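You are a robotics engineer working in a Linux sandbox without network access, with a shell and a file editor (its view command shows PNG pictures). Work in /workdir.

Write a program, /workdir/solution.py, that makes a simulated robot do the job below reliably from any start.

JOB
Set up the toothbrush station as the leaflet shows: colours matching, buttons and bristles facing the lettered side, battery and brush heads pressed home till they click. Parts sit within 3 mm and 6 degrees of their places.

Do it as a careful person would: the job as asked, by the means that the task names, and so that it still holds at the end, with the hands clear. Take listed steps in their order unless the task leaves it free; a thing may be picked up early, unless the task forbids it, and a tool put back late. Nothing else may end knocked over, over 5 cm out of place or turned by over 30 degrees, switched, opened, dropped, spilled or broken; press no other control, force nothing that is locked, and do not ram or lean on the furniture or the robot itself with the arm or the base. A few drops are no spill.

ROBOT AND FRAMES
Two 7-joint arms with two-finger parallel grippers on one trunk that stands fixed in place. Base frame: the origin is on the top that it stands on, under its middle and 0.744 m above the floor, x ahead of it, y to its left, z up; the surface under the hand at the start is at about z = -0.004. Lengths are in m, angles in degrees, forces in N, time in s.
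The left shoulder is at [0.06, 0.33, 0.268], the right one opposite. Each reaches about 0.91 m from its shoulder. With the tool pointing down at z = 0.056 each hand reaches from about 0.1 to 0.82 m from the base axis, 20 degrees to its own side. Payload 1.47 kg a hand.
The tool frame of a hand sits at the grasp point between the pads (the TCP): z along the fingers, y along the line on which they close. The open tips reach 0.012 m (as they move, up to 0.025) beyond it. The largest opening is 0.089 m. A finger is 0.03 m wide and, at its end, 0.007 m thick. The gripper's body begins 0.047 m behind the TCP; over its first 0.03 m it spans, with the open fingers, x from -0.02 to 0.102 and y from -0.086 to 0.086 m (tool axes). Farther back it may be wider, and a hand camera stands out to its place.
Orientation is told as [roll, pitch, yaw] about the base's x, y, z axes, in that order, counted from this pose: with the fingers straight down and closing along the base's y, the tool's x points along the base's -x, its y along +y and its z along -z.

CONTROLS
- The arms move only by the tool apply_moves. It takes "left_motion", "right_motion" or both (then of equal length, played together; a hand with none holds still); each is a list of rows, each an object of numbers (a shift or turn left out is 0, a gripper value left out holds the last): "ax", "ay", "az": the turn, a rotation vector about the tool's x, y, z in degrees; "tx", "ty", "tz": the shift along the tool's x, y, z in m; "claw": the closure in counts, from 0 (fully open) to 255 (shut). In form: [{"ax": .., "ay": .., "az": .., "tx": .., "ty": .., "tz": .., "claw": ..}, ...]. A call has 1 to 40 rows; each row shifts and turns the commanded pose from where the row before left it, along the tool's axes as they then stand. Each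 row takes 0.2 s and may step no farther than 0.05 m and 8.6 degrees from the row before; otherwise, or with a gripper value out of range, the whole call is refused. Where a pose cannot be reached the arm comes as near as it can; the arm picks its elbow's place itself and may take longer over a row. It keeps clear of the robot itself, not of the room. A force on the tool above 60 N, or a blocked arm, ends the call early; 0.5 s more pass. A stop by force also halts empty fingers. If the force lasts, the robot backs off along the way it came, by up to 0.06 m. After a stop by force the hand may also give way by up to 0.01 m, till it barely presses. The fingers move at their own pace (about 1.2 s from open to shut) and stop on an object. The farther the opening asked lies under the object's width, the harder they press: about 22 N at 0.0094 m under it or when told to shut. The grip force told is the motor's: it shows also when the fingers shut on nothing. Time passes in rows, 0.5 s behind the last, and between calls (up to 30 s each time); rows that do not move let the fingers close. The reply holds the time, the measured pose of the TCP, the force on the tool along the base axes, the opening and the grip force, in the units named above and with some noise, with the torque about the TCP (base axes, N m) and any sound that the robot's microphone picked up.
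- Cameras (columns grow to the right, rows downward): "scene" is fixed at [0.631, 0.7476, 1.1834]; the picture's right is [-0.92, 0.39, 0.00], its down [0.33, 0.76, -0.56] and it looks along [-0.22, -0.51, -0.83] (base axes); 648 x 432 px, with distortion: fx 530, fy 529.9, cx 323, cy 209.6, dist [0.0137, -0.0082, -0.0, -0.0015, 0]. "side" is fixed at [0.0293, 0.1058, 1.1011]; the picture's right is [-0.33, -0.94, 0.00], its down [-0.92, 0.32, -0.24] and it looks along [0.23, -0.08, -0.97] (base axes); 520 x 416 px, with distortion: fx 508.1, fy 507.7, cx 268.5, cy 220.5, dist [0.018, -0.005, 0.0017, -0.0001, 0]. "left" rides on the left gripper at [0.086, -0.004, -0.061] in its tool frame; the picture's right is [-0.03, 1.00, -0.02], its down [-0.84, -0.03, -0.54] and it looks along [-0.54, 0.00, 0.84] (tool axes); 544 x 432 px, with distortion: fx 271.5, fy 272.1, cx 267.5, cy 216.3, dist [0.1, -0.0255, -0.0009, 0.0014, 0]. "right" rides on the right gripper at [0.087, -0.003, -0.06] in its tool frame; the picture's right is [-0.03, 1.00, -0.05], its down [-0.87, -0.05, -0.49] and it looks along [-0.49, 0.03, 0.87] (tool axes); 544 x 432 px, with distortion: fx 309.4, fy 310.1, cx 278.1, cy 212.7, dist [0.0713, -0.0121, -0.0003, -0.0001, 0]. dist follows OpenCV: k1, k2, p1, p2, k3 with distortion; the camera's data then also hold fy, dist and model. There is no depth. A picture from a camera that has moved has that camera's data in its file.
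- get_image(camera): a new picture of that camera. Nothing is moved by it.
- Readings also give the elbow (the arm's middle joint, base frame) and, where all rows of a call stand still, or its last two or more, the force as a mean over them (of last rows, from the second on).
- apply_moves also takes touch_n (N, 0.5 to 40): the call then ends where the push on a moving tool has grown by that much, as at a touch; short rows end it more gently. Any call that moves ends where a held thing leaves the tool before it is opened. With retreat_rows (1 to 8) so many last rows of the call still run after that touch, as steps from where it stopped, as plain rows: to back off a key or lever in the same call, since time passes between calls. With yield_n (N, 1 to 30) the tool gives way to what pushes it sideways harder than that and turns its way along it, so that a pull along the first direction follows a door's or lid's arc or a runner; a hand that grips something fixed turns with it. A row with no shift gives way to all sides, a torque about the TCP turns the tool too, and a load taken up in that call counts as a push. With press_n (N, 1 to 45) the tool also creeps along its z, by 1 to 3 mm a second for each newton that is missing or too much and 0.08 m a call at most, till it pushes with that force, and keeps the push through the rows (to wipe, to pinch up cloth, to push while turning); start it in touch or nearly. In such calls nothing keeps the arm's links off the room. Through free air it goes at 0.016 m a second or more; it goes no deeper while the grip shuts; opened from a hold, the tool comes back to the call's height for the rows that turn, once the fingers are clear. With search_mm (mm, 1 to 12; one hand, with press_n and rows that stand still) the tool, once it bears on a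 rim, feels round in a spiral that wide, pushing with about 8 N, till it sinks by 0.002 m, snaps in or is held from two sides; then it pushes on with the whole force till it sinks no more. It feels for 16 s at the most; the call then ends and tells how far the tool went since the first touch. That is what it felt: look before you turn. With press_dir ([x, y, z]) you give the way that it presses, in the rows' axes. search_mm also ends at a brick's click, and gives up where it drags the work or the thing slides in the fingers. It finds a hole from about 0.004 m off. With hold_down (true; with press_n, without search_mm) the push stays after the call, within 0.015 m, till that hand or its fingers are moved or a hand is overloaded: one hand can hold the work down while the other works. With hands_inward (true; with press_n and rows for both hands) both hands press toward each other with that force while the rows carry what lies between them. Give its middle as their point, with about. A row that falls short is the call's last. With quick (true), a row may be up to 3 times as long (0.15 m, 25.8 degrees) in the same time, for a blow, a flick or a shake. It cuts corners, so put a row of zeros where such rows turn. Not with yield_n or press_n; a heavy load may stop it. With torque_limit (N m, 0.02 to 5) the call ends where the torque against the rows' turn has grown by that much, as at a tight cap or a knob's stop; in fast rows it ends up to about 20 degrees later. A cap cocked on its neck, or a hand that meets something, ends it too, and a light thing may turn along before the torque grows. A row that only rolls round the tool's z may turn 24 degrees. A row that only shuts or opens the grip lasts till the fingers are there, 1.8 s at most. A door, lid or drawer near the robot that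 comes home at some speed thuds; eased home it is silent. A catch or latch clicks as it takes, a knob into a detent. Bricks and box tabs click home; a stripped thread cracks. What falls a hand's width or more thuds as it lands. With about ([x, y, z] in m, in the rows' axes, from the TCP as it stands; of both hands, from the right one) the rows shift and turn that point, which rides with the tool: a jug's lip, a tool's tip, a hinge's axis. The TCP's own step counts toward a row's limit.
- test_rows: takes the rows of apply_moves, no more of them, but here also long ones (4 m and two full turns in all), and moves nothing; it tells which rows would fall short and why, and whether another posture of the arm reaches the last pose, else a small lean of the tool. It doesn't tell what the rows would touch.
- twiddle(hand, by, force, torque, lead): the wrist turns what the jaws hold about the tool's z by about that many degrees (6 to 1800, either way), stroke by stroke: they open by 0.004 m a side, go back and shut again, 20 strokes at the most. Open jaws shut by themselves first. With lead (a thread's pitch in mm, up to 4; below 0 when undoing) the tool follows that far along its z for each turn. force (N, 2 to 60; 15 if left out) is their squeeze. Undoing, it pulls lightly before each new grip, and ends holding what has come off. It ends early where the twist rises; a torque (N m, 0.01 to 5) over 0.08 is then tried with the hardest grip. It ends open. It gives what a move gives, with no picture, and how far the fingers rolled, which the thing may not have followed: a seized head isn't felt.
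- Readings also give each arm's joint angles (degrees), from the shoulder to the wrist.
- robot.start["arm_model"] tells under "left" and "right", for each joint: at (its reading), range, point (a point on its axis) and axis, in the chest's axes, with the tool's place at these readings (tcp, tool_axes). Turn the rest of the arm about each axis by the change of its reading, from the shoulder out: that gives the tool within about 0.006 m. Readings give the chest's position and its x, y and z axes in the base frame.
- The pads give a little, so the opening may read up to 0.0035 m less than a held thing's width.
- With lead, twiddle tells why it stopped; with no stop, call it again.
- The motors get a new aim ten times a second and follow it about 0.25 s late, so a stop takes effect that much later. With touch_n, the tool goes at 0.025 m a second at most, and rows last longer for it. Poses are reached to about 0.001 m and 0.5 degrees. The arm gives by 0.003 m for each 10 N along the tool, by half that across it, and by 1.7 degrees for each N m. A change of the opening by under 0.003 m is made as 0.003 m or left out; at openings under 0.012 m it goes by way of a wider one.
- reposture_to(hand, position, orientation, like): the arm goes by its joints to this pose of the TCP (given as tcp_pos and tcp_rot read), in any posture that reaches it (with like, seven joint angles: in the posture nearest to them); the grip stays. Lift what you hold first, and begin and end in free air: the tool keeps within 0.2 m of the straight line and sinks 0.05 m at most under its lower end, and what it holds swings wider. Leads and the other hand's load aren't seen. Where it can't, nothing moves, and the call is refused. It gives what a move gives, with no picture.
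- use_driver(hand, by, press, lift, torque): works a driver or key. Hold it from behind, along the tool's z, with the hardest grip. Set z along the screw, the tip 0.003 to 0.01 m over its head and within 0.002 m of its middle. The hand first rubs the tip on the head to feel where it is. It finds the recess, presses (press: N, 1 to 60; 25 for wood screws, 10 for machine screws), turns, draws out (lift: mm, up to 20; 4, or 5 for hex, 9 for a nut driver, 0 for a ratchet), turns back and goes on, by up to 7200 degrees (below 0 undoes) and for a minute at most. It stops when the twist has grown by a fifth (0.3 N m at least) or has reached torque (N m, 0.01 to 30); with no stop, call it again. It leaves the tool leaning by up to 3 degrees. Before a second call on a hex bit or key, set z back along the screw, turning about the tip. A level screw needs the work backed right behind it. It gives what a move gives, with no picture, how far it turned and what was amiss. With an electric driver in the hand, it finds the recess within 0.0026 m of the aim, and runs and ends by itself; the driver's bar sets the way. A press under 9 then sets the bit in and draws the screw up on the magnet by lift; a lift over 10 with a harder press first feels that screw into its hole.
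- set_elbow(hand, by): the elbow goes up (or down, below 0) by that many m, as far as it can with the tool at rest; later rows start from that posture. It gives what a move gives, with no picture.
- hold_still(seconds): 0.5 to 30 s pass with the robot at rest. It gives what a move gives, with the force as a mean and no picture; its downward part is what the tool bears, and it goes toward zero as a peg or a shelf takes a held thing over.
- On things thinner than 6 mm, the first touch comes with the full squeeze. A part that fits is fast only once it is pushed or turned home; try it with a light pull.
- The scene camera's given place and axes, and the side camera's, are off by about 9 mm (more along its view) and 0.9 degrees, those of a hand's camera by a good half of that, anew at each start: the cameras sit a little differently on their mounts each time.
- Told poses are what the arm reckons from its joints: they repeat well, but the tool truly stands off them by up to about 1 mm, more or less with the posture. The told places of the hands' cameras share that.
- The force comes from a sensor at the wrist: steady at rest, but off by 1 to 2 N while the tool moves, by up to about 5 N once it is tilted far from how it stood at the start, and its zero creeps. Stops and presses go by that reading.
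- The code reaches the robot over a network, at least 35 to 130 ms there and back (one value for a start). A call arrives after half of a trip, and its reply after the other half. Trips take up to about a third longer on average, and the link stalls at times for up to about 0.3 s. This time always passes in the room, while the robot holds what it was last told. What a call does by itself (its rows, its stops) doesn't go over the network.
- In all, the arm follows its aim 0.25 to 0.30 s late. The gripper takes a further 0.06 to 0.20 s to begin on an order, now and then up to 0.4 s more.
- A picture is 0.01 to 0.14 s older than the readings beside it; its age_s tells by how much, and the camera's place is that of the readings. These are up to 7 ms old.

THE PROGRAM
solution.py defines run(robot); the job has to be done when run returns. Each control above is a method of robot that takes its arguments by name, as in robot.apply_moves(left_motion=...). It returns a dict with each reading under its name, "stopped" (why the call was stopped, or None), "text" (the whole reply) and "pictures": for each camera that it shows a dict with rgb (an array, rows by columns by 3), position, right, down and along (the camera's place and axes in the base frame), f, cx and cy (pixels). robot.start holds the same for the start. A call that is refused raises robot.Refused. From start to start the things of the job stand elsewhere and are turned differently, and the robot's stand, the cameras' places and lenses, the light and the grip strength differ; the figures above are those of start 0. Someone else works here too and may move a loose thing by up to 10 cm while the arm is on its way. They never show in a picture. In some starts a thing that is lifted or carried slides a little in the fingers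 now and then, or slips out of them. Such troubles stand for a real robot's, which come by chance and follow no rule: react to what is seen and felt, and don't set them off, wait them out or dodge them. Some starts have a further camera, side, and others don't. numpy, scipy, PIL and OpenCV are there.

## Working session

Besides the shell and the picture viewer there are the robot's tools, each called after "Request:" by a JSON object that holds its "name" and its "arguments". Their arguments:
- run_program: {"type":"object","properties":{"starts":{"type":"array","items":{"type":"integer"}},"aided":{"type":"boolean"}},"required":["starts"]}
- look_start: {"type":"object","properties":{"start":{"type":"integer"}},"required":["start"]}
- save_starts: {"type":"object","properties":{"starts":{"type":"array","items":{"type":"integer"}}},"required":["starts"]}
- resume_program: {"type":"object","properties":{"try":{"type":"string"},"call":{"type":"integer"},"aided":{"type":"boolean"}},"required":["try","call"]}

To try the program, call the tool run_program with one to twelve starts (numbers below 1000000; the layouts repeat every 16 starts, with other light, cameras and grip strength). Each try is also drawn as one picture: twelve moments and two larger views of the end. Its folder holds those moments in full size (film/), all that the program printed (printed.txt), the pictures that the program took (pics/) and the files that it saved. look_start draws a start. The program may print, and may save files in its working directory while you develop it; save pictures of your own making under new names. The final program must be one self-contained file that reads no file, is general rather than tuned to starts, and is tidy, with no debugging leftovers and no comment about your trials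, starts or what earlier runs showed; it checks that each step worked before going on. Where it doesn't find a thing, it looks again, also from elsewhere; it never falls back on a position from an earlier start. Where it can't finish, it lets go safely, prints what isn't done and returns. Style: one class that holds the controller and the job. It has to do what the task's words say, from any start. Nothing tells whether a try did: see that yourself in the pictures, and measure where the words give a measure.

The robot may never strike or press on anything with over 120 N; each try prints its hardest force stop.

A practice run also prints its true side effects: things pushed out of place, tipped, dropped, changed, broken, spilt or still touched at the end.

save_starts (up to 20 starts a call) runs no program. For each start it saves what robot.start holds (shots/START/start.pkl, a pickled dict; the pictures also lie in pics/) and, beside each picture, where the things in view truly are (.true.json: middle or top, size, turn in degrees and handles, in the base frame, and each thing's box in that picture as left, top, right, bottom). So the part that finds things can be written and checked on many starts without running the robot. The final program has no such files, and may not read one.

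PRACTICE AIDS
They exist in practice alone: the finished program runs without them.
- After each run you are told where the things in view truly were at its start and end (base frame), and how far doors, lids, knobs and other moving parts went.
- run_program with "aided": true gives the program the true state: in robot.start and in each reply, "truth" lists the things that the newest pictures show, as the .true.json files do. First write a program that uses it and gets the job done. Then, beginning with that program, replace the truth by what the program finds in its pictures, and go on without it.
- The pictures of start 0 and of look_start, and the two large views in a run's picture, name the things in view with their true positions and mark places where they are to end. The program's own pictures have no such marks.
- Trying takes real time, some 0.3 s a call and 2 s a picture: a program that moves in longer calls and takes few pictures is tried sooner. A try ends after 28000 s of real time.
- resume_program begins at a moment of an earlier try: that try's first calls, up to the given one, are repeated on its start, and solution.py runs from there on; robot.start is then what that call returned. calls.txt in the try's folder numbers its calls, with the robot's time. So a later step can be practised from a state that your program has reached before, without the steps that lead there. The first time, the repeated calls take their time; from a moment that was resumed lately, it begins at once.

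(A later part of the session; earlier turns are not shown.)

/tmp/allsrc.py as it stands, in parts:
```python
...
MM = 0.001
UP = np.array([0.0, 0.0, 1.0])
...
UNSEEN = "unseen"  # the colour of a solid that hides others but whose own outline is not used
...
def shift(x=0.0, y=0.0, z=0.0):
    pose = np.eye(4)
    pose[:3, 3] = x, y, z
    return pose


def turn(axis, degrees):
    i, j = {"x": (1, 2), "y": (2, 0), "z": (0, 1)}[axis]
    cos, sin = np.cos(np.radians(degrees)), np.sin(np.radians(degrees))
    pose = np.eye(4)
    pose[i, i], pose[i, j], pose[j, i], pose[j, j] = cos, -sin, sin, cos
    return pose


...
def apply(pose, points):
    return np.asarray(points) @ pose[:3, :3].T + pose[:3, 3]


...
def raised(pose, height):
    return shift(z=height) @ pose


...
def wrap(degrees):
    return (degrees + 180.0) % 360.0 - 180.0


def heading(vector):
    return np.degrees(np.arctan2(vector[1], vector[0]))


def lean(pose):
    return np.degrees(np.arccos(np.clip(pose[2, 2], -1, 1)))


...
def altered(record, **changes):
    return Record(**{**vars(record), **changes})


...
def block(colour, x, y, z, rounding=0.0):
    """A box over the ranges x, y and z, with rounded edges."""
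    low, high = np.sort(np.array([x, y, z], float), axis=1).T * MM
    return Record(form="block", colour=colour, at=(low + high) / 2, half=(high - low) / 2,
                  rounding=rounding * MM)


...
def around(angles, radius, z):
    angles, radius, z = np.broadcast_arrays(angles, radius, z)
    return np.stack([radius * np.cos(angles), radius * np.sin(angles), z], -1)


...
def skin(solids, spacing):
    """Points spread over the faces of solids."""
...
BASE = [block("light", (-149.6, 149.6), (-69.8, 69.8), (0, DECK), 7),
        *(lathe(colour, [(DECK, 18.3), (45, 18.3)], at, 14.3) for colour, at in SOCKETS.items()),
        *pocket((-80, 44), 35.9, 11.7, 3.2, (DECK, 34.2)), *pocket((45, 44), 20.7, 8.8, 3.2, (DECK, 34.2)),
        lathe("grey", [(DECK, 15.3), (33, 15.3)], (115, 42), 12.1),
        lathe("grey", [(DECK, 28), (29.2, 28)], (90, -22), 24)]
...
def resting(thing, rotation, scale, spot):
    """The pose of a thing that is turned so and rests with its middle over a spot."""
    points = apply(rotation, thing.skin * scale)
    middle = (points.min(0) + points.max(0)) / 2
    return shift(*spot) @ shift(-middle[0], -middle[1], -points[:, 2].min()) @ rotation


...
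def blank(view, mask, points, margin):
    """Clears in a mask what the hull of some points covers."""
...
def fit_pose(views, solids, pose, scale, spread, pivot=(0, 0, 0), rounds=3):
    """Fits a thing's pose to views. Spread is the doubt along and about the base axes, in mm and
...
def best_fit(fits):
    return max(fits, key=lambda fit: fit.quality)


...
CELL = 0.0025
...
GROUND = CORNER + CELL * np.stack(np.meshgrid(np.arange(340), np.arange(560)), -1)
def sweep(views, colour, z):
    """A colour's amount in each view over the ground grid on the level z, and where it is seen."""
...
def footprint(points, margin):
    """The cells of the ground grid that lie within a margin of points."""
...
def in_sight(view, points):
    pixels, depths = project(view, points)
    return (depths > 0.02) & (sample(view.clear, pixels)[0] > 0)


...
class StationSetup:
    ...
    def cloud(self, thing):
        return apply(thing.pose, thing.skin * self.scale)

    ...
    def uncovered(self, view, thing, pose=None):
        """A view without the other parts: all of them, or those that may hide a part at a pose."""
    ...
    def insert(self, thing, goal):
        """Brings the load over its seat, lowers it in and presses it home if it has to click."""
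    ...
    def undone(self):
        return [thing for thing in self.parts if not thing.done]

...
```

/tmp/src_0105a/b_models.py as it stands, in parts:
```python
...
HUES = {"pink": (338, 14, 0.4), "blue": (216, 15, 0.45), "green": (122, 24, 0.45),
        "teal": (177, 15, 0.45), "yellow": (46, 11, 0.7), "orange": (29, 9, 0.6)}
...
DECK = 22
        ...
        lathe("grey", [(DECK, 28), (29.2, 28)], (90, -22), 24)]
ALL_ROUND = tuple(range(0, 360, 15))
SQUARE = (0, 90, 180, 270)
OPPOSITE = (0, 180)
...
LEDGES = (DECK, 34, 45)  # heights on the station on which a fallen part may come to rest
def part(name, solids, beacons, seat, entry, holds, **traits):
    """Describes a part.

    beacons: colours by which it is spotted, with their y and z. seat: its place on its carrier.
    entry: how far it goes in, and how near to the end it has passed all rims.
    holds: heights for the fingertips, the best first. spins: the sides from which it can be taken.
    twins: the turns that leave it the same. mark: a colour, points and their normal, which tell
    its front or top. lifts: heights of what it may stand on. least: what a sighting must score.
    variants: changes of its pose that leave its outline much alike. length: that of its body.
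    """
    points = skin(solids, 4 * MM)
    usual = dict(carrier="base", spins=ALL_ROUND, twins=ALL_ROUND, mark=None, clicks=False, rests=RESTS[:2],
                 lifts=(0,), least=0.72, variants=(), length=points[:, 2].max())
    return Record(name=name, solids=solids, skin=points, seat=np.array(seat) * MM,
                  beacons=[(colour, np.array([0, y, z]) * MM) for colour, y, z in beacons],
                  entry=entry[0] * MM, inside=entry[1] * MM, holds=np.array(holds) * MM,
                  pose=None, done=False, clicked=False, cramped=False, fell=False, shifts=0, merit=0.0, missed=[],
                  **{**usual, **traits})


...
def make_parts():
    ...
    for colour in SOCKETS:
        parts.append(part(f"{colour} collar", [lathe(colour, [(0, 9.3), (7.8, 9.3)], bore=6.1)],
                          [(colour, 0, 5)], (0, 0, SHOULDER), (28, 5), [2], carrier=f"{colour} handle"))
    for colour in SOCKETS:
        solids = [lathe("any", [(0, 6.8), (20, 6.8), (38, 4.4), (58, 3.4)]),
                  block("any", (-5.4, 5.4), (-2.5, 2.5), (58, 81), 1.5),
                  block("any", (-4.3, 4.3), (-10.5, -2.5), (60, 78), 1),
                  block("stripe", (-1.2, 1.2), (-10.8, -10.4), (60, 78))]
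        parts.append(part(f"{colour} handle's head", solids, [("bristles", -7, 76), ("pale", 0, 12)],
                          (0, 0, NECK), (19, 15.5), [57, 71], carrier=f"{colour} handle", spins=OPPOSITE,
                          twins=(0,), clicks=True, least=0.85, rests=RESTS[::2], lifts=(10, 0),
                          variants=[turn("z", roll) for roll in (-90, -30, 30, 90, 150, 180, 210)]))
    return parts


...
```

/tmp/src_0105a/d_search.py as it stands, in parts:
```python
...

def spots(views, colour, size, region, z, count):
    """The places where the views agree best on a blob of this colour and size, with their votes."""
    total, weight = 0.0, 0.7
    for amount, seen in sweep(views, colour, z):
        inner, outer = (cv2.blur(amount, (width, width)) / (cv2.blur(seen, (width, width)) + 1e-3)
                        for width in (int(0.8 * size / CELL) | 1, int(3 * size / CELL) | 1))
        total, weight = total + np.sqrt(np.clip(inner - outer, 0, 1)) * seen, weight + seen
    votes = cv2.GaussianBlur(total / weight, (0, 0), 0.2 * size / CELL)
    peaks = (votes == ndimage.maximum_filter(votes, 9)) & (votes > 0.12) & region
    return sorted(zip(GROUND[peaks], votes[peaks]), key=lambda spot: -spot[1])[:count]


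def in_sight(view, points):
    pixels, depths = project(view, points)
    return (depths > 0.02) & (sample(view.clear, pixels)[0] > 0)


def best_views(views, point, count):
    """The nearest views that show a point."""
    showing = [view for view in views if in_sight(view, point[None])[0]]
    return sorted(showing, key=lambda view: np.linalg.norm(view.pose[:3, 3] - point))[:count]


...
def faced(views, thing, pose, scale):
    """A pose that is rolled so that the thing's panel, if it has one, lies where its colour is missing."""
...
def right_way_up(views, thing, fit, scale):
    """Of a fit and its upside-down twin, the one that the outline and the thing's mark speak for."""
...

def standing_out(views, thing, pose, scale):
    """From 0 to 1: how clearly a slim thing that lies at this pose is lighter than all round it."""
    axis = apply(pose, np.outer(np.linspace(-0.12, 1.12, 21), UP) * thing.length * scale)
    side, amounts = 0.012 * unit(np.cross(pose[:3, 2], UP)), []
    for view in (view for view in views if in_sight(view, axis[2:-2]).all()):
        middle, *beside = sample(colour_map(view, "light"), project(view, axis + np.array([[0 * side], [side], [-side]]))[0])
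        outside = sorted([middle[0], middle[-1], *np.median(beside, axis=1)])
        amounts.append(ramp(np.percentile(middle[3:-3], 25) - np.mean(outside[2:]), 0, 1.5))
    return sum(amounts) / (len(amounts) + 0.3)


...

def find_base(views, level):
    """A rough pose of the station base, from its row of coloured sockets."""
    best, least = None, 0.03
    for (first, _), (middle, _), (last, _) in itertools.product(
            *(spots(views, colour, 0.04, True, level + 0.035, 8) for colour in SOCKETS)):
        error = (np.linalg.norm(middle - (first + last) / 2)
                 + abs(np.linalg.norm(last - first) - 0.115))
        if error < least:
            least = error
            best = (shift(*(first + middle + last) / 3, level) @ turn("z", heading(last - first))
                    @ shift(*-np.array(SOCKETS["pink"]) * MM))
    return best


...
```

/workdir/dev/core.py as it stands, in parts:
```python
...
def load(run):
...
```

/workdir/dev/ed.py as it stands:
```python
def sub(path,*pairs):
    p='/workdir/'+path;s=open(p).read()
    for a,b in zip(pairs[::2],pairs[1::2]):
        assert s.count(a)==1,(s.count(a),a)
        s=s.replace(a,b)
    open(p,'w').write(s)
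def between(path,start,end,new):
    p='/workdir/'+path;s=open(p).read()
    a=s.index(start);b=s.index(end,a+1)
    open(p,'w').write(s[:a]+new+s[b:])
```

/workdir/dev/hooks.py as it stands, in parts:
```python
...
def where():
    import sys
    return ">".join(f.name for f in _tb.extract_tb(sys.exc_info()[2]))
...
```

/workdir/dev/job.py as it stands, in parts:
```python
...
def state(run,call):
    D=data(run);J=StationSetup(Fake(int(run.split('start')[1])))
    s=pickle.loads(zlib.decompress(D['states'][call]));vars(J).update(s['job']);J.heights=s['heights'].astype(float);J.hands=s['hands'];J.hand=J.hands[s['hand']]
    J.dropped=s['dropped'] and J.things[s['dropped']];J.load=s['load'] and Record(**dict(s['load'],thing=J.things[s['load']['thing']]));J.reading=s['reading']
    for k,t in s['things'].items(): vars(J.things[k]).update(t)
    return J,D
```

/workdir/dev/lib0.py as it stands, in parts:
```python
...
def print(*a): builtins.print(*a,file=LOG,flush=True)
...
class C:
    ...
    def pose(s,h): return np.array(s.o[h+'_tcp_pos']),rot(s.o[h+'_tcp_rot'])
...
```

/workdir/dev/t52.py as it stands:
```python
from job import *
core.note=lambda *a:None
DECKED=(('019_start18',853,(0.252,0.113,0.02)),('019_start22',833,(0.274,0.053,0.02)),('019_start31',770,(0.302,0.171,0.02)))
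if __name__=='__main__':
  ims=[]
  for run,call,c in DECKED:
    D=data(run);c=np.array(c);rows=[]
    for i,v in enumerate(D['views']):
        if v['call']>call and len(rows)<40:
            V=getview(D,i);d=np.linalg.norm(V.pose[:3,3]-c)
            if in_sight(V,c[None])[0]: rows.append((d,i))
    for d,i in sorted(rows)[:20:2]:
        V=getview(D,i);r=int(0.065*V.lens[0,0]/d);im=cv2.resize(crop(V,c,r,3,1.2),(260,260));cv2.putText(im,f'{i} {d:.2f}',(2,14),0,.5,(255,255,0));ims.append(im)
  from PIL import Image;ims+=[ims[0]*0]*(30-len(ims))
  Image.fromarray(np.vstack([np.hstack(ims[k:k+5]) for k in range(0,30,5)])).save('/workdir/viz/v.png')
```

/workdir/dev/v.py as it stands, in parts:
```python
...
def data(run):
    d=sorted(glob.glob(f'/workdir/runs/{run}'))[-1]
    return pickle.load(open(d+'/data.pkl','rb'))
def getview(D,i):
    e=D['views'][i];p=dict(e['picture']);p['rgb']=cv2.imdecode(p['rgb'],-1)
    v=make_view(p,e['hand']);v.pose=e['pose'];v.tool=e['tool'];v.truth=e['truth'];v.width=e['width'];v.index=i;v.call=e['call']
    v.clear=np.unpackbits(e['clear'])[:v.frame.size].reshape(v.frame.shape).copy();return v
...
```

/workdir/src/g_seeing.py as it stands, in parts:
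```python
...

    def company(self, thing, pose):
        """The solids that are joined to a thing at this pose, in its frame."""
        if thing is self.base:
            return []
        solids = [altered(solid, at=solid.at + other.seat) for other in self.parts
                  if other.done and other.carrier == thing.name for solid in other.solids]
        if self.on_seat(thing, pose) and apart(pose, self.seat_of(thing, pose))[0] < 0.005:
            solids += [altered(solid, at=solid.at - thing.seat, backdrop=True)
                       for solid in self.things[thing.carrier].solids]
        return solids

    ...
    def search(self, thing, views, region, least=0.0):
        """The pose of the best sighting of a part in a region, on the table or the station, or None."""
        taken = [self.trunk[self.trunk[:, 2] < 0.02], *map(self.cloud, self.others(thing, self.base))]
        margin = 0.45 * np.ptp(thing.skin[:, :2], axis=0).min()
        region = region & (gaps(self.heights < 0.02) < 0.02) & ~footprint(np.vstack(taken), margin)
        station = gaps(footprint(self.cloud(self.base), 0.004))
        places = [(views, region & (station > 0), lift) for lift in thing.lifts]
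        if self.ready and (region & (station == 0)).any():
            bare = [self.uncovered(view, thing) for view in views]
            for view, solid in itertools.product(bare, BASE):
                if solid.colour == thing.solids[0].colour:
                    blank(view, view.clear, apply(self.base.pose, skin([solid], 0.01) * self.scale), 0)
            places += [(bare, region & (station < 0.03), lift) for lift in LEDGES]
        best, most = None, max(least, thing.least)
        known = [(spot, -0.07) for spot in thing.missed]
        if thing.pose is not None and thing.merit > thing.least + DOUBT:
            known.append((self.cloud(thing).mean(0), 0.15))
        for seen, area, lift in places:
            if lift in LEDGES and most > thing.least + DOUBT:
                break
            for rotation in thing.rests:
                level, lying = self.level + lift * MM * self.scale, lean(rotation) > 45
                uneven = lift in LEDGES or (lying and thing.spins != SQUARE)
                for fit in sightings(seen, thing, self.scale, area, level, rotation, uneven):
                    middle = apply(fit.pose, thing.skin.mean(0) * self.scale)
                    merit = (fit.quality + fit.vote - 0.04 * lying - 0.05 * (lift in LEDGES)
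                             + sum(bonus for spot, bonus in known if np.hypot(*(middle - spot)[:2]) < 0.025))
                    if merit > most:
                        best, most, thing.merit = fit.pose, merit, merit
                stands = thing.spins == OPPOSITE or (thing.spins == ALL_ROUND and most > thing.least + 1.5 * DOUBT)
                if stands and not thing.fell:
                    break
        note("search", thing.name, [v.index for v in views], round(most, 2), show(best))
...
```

```bash
cd /workdir/dev && cat t45.py; cat > t54.py <<'EOF'
from t52 import *
def streaks(views, length, region, z, count, gap=3.3, full=0.7):
    size = int(length / CELL)
    swept = [(np.where(seen > 0.99, light, np.nan)) for light, seen in sweep(views, "light", z)]
    yaws, votes = range(0, 180, 10), []
    for yaw in yaws:
        along = around(np.radians(yaw), 1, 0)[:2]
        total, weight = 0, 0
        for light in swept:
            beside = [cv2.warpAffine(light, np.c_[np.eye(2), side * along[::-1] * (-1, 1)], light.shape[::-1]) for side in (-gap, gap)]
            ridge = np.clip((light - np.maximum(*beside)) / full, -0.3, 1)
            total, weight = total + np.nan_to_num(ridge), weight + np.isfinite(ridge).astype(np.float32)
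        def line(a, b):
            k = np.zeros((2 * size + 1,) * 2, np.float32)
            for t in np.linspace(a, b, 60):
                for s in (-1,1): x, y = np.rint(size + s*t * size * along).astype(int); k[y, x] += 1 / 120
            return k
        inner, outer = (cv2.filter2D(total, -1, k) / (cv2.filter2D(weight, -1, k) + 0.5) for k in (line(0, .48), line(.55, .7)))
        votes.append(inner - outer.clip(0))
    votes, best = np.max(votes, 0), np.argmax(votes, 0) * 10
    peaks = (votes == ndimage.maximum_filter(votes, 9)) & (votes > 0.05) & region
    return sorted(zip(GROUND[peaks], votes[peaks], best[peaks]), key=lambda spot: -spot[1])[:count]
if __name__=='__main__':
 P=pickle.load(open('decked.pkl','rb'))
 for run,call,c in DECKED:
    D=data(run);J,D=state(run,max(k for k in D['states'] if k<=call));t=J.dropped or J.undone()[0];t.pose=None;c=apply(P[run],UP*.04*J.scale)
    ids=[i for i,v in enumerate(D['views']) if v['call']>call][:44]
    print(run)
    for k in range(0,len(ids)-1,2):
        V=[J.uncovered(getview(D,i),t) for i in ids[k:k+2]]
        for v,s in itertools.product(V,BASE[1:4]): blank(v,v.clear,apply(J.base.pose,skin([s],.01)*J.scale),0)
        vis=[in_sight(v,apply(P[run],np.outer(np.linspace(0,.075,20),UP))).mean() for v in V]
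        if sum(vis)<.5: continue
        t0=time.time();S=streaks(V,.078,footprint(J.cloud(J.base),.004),J.level+.028*J.scale,4)
        print('  ',ids[k],np.round(vis,1),*[f"{v:.2f}"+(f"*({np.linalg.norm(s-c[:2])*1e3:.0f},{wrap(2*(y-heading(P[run][:3,2])))/2:.0f})" if np.linalg.norm(s-c[:2])<.02 else '') for s,v,y in S])
 print(time.time()-t0)
EOF
python t54.py
```

```text
# redo logged close searches for heads, with lying allowed; distance to the nearest true head
from job import *
import os,re
core.note=lambda *a:None
n=0;t0=time.time()
for run,first,step in (('016_start16',277,2),('016_start23',250,1),('016_start25',140,1)):
    d='/workdir/runs/'+run;J,D=job(run,-1);J.ready=True;out=[]
    for t in J.parts[:-3]: t.pose=J.seats(t)[0];t.done=True
    for t in J.parts[-3:]: t.pose=None;t.fell=True;t.done=False
    L=sorted({(int(m[1]),int(m[2])) for m in re.finditer(r"search \w+ handle's head \[(\d+), (\d+)\]",open(d+'/log.txt').read()) if int(m[1])>=first})[::step]
    for ids in L:
        V=[getview(D,i) for i in ids];T=[x for i in range(ids[0]-6,min(ids[1]+3,len(D['views']))) for x in D['views'][i]['truth'] if 'head' in x['name']]
        ray=V[0].tool[:3,:3]@turn('y',-28)[:3,2];c=V[0].pose[:3,3]+ray*(0.02-V[0].pose[2,3])/ray[2]
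        p=J.search(t,V,footprint(c[None],0.16));n+=1
        if p is None: out.append(f"{ids[0]}:None");continue
        m=apply(p,np.array([0,-.002,.0405])*J.scale);x=min(T,key=lambda x:np.linalg.norm(m-x['centre'])) if T else dict(centre=np.zeros(3),tilt=0)
        out.append(f"{ids[0]}:{np.linalg.norm(m-x['centre'])*1e3:.0f}mm/{t.merit:.2f}/{lean(p):.0f}({x['tilt']})")
    print(run,*out,flush=True)
print(n,time.time()-t0)
019_start18
   137 [0.3 0.4] 0.65 0.65 0.51*(4,7) 0.42
   139 [0.2 0.3] 0.65 0.53 0.49 0.41
   141 [0.2 0.4] 0.58 0.57 0.56 0.42*(1,-3)
   143 [0.2 0.3] 0.66 0.54 0.48 0.37*(3,-3)
   145 [0.2 0.4] 0.62 0.55 0.47 0.41*(3,7)
   147 [0.2 0.4] 0.56 0.56 0.55 0.55
   149 [0.3 0.4] 0.56 0.51 0.47 0.41*(2,-3)
   151 [0.4 0.3] 0.55 0.51 0.51 0.43*(2,7)
   155 [0.  0.8] 0.57 0.53 0.43 0.43*(2,-13)
   157 [0.6 0. ] 0.61 0.52 0.50 0.50*(3,-3)
   165 [0.2 0.7] 0.58 0.53*(2,-3) 0.52 0.50
   167 [0.  0.7] 0.55 0.47 0.34*(6,-13) 0.32
   169 [0.8 0.8] 0.73 0.52 0.48 0.48
   171 [0.8 0.9] 0.54*(17,7) 0.54 0.41 0.40
   173 [0.4 0.3] 0.57 0.55 0.53 0.48
   175 [0.2 0.4] 0.55 0.54 0.53 0.53
   177 [0.  0.5] 0.57 0.52 0.49 0.48
019_start22
   134 [0.4 0.4] 0.54 0.44 0.38 0.38*(11,1)
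   136 [0.4 0.4] 0.45*(10,-19) 0.40*(11,21) 0.36 0.35
   138 [1. 1.] 0.72*(6,1) 0.53 0.50 0.50
   140 [0.3 0.3] 0.46 0.44 0.41*(10,-19) 0.40*(11,21)
   142 [1. 0.] 0.49*(3,1) 0.41 0.40 0.36
   146 [0.9 0. ] 0.65*(4,1) 0.44 0.43 0.36
   148 [0.  0.9] 0.73 0.68 0.61*(4,1) 0.61*(6,1)
019_start31
   131 [0.7 0.4] 0.50 0.45 0.42 0.41
   133 [0.5 0.8] 0.51 0.51 0.51*(3,2) 0.50
   135 [0.4 0.4] 0.41 0.38 0.38 0.38
   137 [0.4 0.4] 0.43 0.43*(15,-18) 0.43*(17,-18) 0.39
   139 [0.4 0.4] 0.40*(16,-8) 0.40*(18,-8) 0.40 0.40
   141 [1.  0.5] 0.50 0.50 0.50 0.50
   143 [0.4 1. ] 0.52 0.52 0.52 0.52
   145 [1.  0.4] 0.42 0.38*(14,22) 0.37 0.34*(16,-38)
   147 [0.5 0.2] 0.60 0.52 0.42 0.41*(12,-8)
   149 [1. 1.] 0.55 0.54*(3,2) 0.52 0.42
   155 [0.4 1. ] 0.39*(17,-8) 0.39*(20,-8) 0.39 0.39
   157 [1.  0.5] 0.37 0.36 0.35 0.35
   159 [0.7 0.4] 0.44 0.40 0.40 0.40*(5,2)
   161 [0.4 0.5] 0.38 0.38 0.37 0.34
   163 [0.4 1. ] 0.44 0.38*(18,-8) 0.38 0.38
   165 [1.  0.4] 0.48 0.48 0.48 0.48
   169 [1. 1.] 0.48*(20,-8) 0.48 0.48 0.48
1.1349492073059082
```

```bash
cd /workdir/dev && cat > t55.py <<'EOF'
from t54 import *
P=pickle.load(open('decked.pkl','rb'))
def bare(J,v,t):
    v=J.uncovered(v,t);out=np.ones_like(v.clear)
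    blank(v,out,apply(J.base.pose,skin([block(UNSEEN,(-143,143),(-63,63),(22,22))],1)*J.scale),0);v.clear[out>0]=0
    for s in BASE[1:]+[block(UNSEEN,(-125,25),(-63,-50),(22,22))]: blank(v,v.clear,apply(J.base.pose,skin([s],.01)*J.scale),1)
    return v
SETS={'019_start18':[[137,138],[148,149],[155,156,157,158,159,160],[169,170],[171,172],[170,171,176,182],[148,171],[168,175]],'019_start22':[[134,135],[137,138],[139,140],[141,142],[143,144,145,146,147,148,149,150],[138,139,134]],'019_start31':[[133,134],[141,142],[143,144],[145,146],list(range(147,155)),[157,158],[159,160],[161,162],[141,159,162,133]]}
for run,call,c in DECKED:
    D=data(run);J,D=state(run,max(k for k in D['states'] if k<=call));t=J.dropped or J.undone()[0];t.pose=None;c=apply(P[run],UP*.04*J.scale)
    print(run)
    for ids in SETS[run]:
        V=[bare(J,getview(D,i),t) for i in ids]
        vis=[in_sight(v,apply(P[run],np.outer(np.linspace(0,.075,20),UP))).mean() for v in V]
        S=streaks(V,.078,footprint(J.cloud(J.base),.004),J.level+.028*J.scale,5);out=[]
        for s,v,y in S:
            near=sorted(V,key=lambda v:-in_sight(v,np.r_[s,.02]+np.outer(np.linspace(-.04,.04,9),around(np.radians(y),1,0))).sum())[:3]
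            f=best_fit(fit_pose(near,t.solids,shift(*around(np.radians(y),a,0))@resting(t,turn('z',y+e-90)@turn('x',-90)@turn('z',r),J.scale,(*s,J.level+.022*J.scale)),J.scale,(2.5,2.5,0,0,0,5),(0,0,.04),2) for e in (0,180) for r in (90,-90) for a in (-.008,0,.008))
            d=np.linalg.norm(apply(f.pose,UP*.04*J.scale)-c)
            out.append(f"{v:.2f}+{f.quality:.2f}/{f.share:.1f}"+(f"*({d*1e3:.0f},{wrap(heading(f.pose[:3,2])-heading(P[run][:3,2])):.0f})" if d<.02 else ''))
        print('  ',ids[0],round(sum(vis),1),*out,flush=True)
EOF
python t55.py
```

```text
019_start18
   137 0.6 0.51+0.69/0.7*(4,6) 0.42+0.53/0.7 0.40+0.48/0.8 0.14+0.26/0.8 0.10+0.25/0.6
   148 0.6 0.38+0.69/0.6*(1,-1) 0.24+0.61/0.6 0.20+0.31/0.8 0.18+0.30/1.0 0.18+0.28/0.8
   155 1.5 0.47+0.68/1.3*(0,1) 0.36+0.54/1.5 0.33+0.52/0.6 0.08+0.27/1.0 0.07+0.18/1.2
   169 1.6 0.41+0.66/1.1*(5,176) 0.28+0.50/1.4 0.24+0.47/0.6 0.22+0.23/1.2 0.20+0.32/0.7
   171 1.8 0.44+0.66/1.4*(11,-3) 0.34+0.58/0.4 0.31+0.49/1.7 0.22+0.25/0.8 0.20+0.44/0.8
   170 2.8 0.52+0.76/2.3*(0,0) 0.40+0.47/2.3 0.24+0.28/1.3 0.22+0.17/1.7 0.19+0.32/0.8
   148 1.2 0.40+0.73/1.0*(2,1) 0.34+0.59/0.7 0.25+0.43/1.1 0.18+0.52/0.3 0.16+0.20/0.8
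   168 0.9 0.30+0.25/0.9 0.29+0.20/1.1 0.26+0.43/0.4 0.20+0.60/0.7*(5,-9) 0.15+0.50/0.6*(18,19)
019_start22
   134 0.8 0.38+0.79/0.6*(4,-172) 0.38+0.78/0.6*(5,-172) 0.37+0.83/0.6 0.23+0.24/0.8*(16,166) 0.22+0.21/0.9
   137 1.3 0.58+0.69/1.2*(4,-0) 0.40+0.46/0.8 0.27+0.28/0.8 0.22+0.60/0.3 0.18+0.31/0.9
   139 1.2 0.63+0.64/1.2*(4,0) 0.40+0.48/0.8 0.40+0.46/0.8 0.40+0.47/0.9 0.40+0.45/0.9
   141 1.2 0.41+0.57/1.1*(4,1) 0.39+0.57/0.6 0.32+0.55/0.5 0.32+0.58/0.5 0.24+0.50/0.3
   143 2.8 0.79+0.59/2.4*(7,-1) 0.61+0.55/1.5 0.60+0.62/1.3 0.59+0.60/1.3 0.56+0.51/1.1
   138 2.4 0.71+0.63/2.2*(4,0) 0.61+0.54/1.3 0.39+0.33/2.2*(16,21) 0.37+0.26/1.1 0.35+0.49/0.9
019_start31
   133 1.1 0.43+0.76/0.9*(7,0) 0.43+0.78/0.9*(6,0) 0.43+0.75/0.9*(9,-0) 0.43+0.77/0.8*(10,0) 0.43+0.71/0.8*(13,0)
   141 1.2 0.42+0.68/0.7*(16,-2) 0.42+0.66/0.6 0.42+0.69/0.8*(14,-2) 0.42+0.70/0.8*(15,-2) 0.42+0.65/0.6
   143 1.2 0.41+0.75/0.7*(15,-2) 0.41+0.73/0.6 0.41+0.73/0.5 0.41+0.76/0.8*(13,-2) 0.41+0.74/0.6
   145 1.0 0.36+0.81/0.7*(18,-2) 0.36+0.83/0.6 0.36+0.82/0.5 0.36+0.81/0.5 0.36+0.82/0.6
   147 2.2 0.59+0.57/1.3*(6,-12) 0.59+0.58/1.0 0.58+0.58/1.3*(6,-12) 0.16+0.28/1.5 0.13+0.18/0.5
   157 1.1 0.28+0.57/0.3*(9,22) 0.28+0.62/0.4 0.28+0.57/0.3*(16,23) 0.28+0.58/0.4 0.21+0.39/0.2
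   159 1.0 0.43+0.75/0.8*(0,-0) 0.43+0.65/0.6 0.42+0.72/0.7*(6,0) 0.42+0.64/0.5 0.42+0.64/0.5
   161 0.5 0.13+0.66/0.6*(16,13) 0.13+0.77/0.4 0.13+0.69/0.4 0.13+0.64/0.6*(17,12) 0.13+0.53/0.6*(13,-166)
   141 2.2 0.48+0.77/1.3*(6,1) 0.47+0.65/1.1*(19,-1) 0.47+0.67/1.2*(15,-2) 0.47+0.66/1.2*(16,-2) 0.47+0.74/1.1*(18,-1)
```

```bash
cd /workdir && cp -r src /tmp/src_0105b && cat > /tmp/e6.py <<'EOF'
import sys;sys.path.insert(0,'/workdir/dev')
from ed import *
between('src/d_search.py','def spots(','def in_sight(','''def peaks(votes, least, region, count):
    """The cells in a region where votes over the ground grid are highest."""
    cells = np.argwhere((votes == ndimage.maximum_filter(votes, 9)) & (votes > least) & region)
    return sorted(map(tuple, cells), key=lambda cell: -votes[cell])[:count]


def spots(views, colour, size, region, z, count):
    """The places where the views agree best on a blob of this colour and size, with their votes."""
    total, weight = 0.0, 0.7
    for amount, seen in sweep(views, colour, z):
        inner, outer = (cv2.blur(amount, (width, width)) / (cv2.blur(seen, (width, width)) + 1e-3)
                        for width in (int(0.8 * size / CELL) | 1, int(3 * size / CELL) | 1))
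        total, weight = total + np.sqrt(np.clip(inner - outer, 0, 1)) * seen, weight + seen
    votes = cv2.GaussianBlur(total / weight, (0, 0), 0.2 * size / CELL)
    return [(GROUND[cell], votes[cell]) for cell in peaks(votes, 0.12, region, count)]


def line_mean(cells, yaw, near, far):
    """The mean of a grid's cells along a line, from near to far on both sides of each cell."""
    half = int(far / CELL) + 1
    kernel = np.zeros((2 * half + 1, 2 * half + 1), np.float32)
    line = around(np.radians([[yaw], [yaw + 180]]), np.linspace(near, far, 60), 0)
    np.add.at(kernel, tuple(np.rint(half + line / CELL).astype(int).T[1::-1]), 1)
    return cv2.filter2D(np.float32(cells), -1, kernel / kernel.sum())


def streaks(views, length, region, z):
    """The places, votes and headings of the best slim white streaks of this length."""
    shown = [(np.where(seen > 0.99, light, np.nan), white)
             for (light, seen), (white, _) in zip(sweep(views, "light", z), sweep(views, "white", z))]
    votes = []
    for yaw in range(0, 180, 10):
        across, ridges = around(np.radians(yaw + 90), 0.008 / CELL, 0)[:2], []
        for light, white in shown:
            beside = (cv2.warpAffine(light, np.c_[np.eye(2), side * across], light.shape[::-1]) for side in (-1, 1))
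            ridges.append(white * np.clip((light - np.maximum(*beside)) / 0.7, -0.3, 1))
        total, weight = np.nansum(ridges, 0), np.isfinite(ridges).sum(0)
        along, beyond = (line_mean(total, yaw, *span) / (line_mean(weight, yaw, *span) + 0.7)
                         for span in length * np.array([(0, 0.48), (0.55, 0.7)]))
        votes.append(along - beyond.clip(0))
    yaws, votes = 10 * np.argmax(votes, 0), np.max(votes, 0)
    return [(GROUND[cell], min(votes[cell], 0.6), yaws[cell]) for cell in peaks(votes, 0.2, region, 4)]


''')
between('src/d_search.py','def standing_out(','def find_base(','''def guesses(views, thing, scale, region, rest):
    """For each place where a thing may rest: a point of it there, its vote and rough poses."""
    lying = lean(rest) > 45
    colour, point = thing.beacons[-1 if lying else 0]
    beacon = apply(rest, point * scale)
    rest = shift(*-beacon[:2]) @ rest
    if colour == "white":
        for spot, vote, yaw in streaks(views, thing.length * scale, region, beacon[2]):
            yield point * scale, vote, [shift(*spot) @ turn("z", yaw + end) @ rest @ shift(z=along)
                                        for end in (-90, 90) for along in (-0.008, 0, 0.008)]
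        return
    yaws = range(0, 360, 30)
    if abs(rest[2, 2]) > 0.5:
        yaws = yaws[:1] if thing.spins == ALL_ROUND else yaws[:12 // len(thing.twins)]
    size = 7 * MM if colour == "bristles" else thing.girth * scale
    for spot, vote in spots(views, colour, size, region, beacon[2], 4 if colour in HUES else 8):
        yield point * scale, vote, [shift(*spot) @ turn("z", yaw) @ rest for yaw in yaws]


def sightings(views, thing, scale, region, rest, uneven):
    """Fits of a thing within a region; it rests like at this pose, but is turned any way.

    Where the thing or the ground is uneven, it may lie aslant.
    """
    variants = [np.eye(4), *(thing.variants if lean(rest) > 45 or thing.spins == SQUARE else ())]
    for pivot, vote, poses in guesses(views, thing, scale, region, rest):
        slack, turning = 2 + 100 * thing.girth * scale, len(poses) > 1 or len(thing.twins) == 1
        spread = np.array([slack, slack, 0, 0, 0, 12 * turning])
        near = best_views(views, apply(poses[0], pivot + np.outer((-1, 0, 1), UP) * 0.025 * (len(poses) == 6)), 5)
        best = best_fit(fit_pose(near[:3], thing.solids, pose, scale, spread, pivot, rounds=1) for pose in poses)
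        start = faced(near, thing, best.pose, scale)
        fit = best_fit(fit_pose(near, thing.solids, start @ variant, scale, spread / 2, pivot)
                       for variant in (variants if best.quality > 0.25 else variants[:1]))
        if uneven and fit.quality > 0.25:
            aslant = best_fit(fit_pose(near, thing.solids, start, scale, (2, 2, 4, 7, 7, 3), pivot)
                              for start in (fit.pose, raised(fit.pose, 0.006)))
            fit = aslant if aslant.quality > fit.quality + 0.12 else fit
        yield altered(right_way_up(near, thing, fit, scale), vote=vote)


''')
sub('src/d_search.py','''        near = best_views(views, apply(poses[0], pivot + np.outer((-1, 0, 1), UP) * 0.025 * (len(poses) == 6)), 5)
''','''        near = best_views(views, apply(poses[0], thing.skin[::7] * scale if uneven else [pivot]), 5)
''','''def best_views(views, point, count):
    """The nearest views that show a point."""
    showing = [view for view in views if in_sight(view, point[None])[0]]
    return sorted(showing, key=lambda view: np.linalg.norm(view.pose[:3, 3] - point))[:count]''','''def best_views(views, points, count):
    """The nearest views that show a fair part of some points."""
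    showing = [view for view in views if in_sight(view, points).mean() > 0.3]
    return sorted(showing, key=lambda view: np.linalg.norm(view.pose[:3, 3] - points.mean(0)))[:count]''')
sub('src/b_models.py','("pale", 0, 12)','("white", 0, 40)','length=points[:, 2].max())','length=points[:, 2].max(),\n                 girth=np.ptp(points[:, :2], axis=0).mean())',
'''ALL_ROUND = tuple''','''DECK_TOP = block(UNSEEN, (-143, 143), (-63, 63), (DECK, DECK))
ALL_ROUND = tuple''')
sub('src/g_seeing.py','''        if self.ready and (region & (station == 0)).any():
            bare = [self.uncovered(view, thing) for view in views]
            for view, solid in itertools.product(bare, BASE):
                if solid.colour == thing.solids[0].colour:
                    blank(view, view.clear, apply(self.base.pose, skin([solid], 0.01) * self.scale), 0)
''','''        if thing.fell and (region & (station == 0)).any():
            bare = [self.deck_view(view, thing) for view in views]
''','''                level, lying = self.level + lift * MM * self.scale, lean(rotation) > 45
                uneven = lift in LEDGES or (lying and thing.spins != SQUARE)
                for fit in sightings(seen, thing, self.scale, area, level, rotation, uneven):
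''','''                rest = resting(thing, rotation, self.scale, (0, 0, self.level + lift * MM * self.scale))
                lying = lean(rest) > 45
                uneven = lift in LEDGES or (lying and thing.spins != SQUARE)
                if thing.spins == OPPOSITE and uneven and not lying:
                    continue
                for fit in sightings(seen, thing, self.scale, area, rest, uneven):
''','''    def company(self''','''    def deck_view(self, view, thing):
        """A view without what could be taken for a part that has fallen on the station."""
        view, colour = self.uncovered(view, thing), thing.beacons[-1][0]
        for solid in BASE[1:]:
            if colour in (solid.colour, "white"):
                blank(view, view.clear, apply(self.base.pose, skin([solid], 0.01) * self.scale), 0)
        if colour == "white":
            outside = np.ones_like(view.clear)
            blank(view, outside, apply(self.base.pose, skin([DECK_TOP], 1) * self.scale), 0)
            view.clear[outside > 0] = 0
        return view

    def company(self''')
EOF
python /tmp/e6.py; cd dev; cat > t56.py <<'EOF'
from t52 import *
P=pickle.load(open('decked.pkl','rb'))
SETS={'019_start18':[[137,138],[148,149],[155,156,157,158,159,160],[169,170],[171,172],[170,171,176,182],[148,171],[168,175]],'019_start22':[[134,135],[137,138],[139,140],[141,142],[143,144,145,146,147,148,149,150],[138,139,134]],'019_start31':[[133,134],[141,142],[143,144],[145,146],list(range(147,155)),[157,158],[159,160],[161,162],[141,159,162,133]]}
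for run,call,c in DECKED:
    D=data(run);J,D=state(run,max(k for k in D['states'] if k<=call));t=J.dropped or J.undone()[0];t.pose=None;t.fell=True;c=apply(P[run],UP*.04*J.scale);out=[];t0=time.time()
    J.things["pink handle's head"].pose=J.things["pink handle's head"].pose if run!='019_start18' else None
    for ids in SETS[run]:
        p=J.search(t,[getview(D,i) for i in ids],footprint(c[None],.15))
        out.append(f"{ids[0]}:"+('None' if p is None else f"{t.merit:.2f}({np.linalg.norm(apply(p,UP*.04*J.scale)-c)*1e3:.0f},{wrap(heading(p[:3,2])-heading(P[run][:3,2])):.0f})"))
    print(run,*out,round(time.time()-t0),flush=True)
EOF
(python t45.py > /tmp/t45.txt 2>&1 &); python t56.py; sleep 100; cat /tmp/t45.txt
```

```text
019_start18 137:1.08(1,177) 148:1.14(32,179) 155:1.06(1,-2) 169:1.15(0,-0) 171:1.04(16,-3) 170:0.93(24,-170) 148:1.05(2,1) 168:1.20(101,152) 88
019_start22 134:1.06(4,-171) 137:1.19(4,-1) 139:1.19(4,-1) 141:0.97(29,-3) 143:1.16(0,-4) 138:1.22(4,-1) 50
019_start31 133:1.09(1,-0) 141:1.05(25,-173) 143:1.08(39,172) 145:1.04(28,-178) 147:1.27(19,1) 157:1.03(9,-0) 159:1.03(1,1) 161:0.89(55,-19) 141:1.15(0,0) 92
016_start16 277:5mm/1.23/90(91) 281:1mm/1.26/90(91) 286:2mm/1.35/90(91) 290:3mm/1.34/90(91) 294:3mm/1.30/90(91) 298:2mm/1.38/89(91) 302:1mm/1.30/90(91) 307:3mm/1.34/90(94) 311:2mm/1.21/90(91) 319:2mm/1.23/90(94) 323:182mm/1.03/90(91) 327:None 331:117mm/1.07/90(0) 335:347mm/0.90/90(0) 339:176mm/1.10/90(0) 351:2mm/1.32/90(94) 357:3mm/1.27/90(94) 363:2mm/1.31/90(94) 369:3mm/1.46/93(94) 375:3mm/1.29/90(94) 382:1mm/0.90/0(0) 386:1mm/0.94/0(0) 390:None 394:2mm/1.15/0(0) 406:349mm/1.10/90(0) 410:173mm/1.15/90(0) 414:341mm/1.06/90(0) 418:354mm/1.05/90(0)
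016_start23 252:1mm/1.11/0(0) 255:1mm/1.30/90(91) 257:1mm/1.32/90(91) 274:0mm/1.37/90(91) 278:4mm/1.24/90(91) 282:1mm/1.04/0(0) 288:1mm/1.03/0(0) 291:4mm/1.42/93(94) 293:3mm/1.38/90(94) 295:3mm/1.36/90(94) 298:1mm/1.31/90(91) 300:1mm/1.34/90(91) 302:3mm/1.14/90(91) 306:1mm/1.25/90(91) 310:1mm/1.08/0(0)
016_start25 142:2mm/1.42/91(91) 144:2mm/1.32/90(91) 146:3mm/1.34/90(91) 150:2mm/1.35/90(91) 154:2mm/1.06/0(0)
48 317.7464339733124
```

```bash
cd /workdir && wc -l src/*.py && ls dev && ls runs 2>/dev/null | tail -30; ls
```

```text
   280 src/a_geometry.py
   108 src/b_models.py
   232 src/c_vision.py
   198 src/d_search.py
   216 src/e_arm.py
   233 src/f_control.py
   252 src/g_seeing.py
   509 src/h_job.py
  2028 total
build.py
cal.pkl
cor0.pkl
core.py
decked.pkl
ed.py
hooks.py
job.py
l.sh
leaf.py
lib0.py
mosaic.py
resume.py
s.sh
show.py
t1.py
t10.py
t11.py
t12.py
t13.py
t14.py
t15.py
t16.py
t17.py
t18.py
t19.py
t2.py
t20.py
t3.py
t30.py
t31.py
t32.py
t33.py
t34.py
t35.py
t36.py
t37.py
t38.py
t39.py
t4.py
t40.py
t41.py
t42.py
t43.py
t44.py
t45.py
t46.py
t47.py
t48.py
t49.py
t5.py
t50.py
t51.py
t52.py
t53.py
t54.py
t55.py
t56.py
t6.py
t7.py
t8.py
t9.py
tr.sh
truth.py
v.py
013_start6
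013_start7
013_start9
014_start14
015_start10
015_start11
015_start13
015_start14
015_start15
015_start2
015_start3
015_start6
016_start16
016_start17
016_start20
016_start21
016_start23
016_start24
016_start25
016_start28
017_start10
018_start10
019_start18
019_start19
019_start22
019_start26
019_start27
019_start29
019_start30
019_start31
dev
pics
runs
shots
solution.py
src
start0
viz
```

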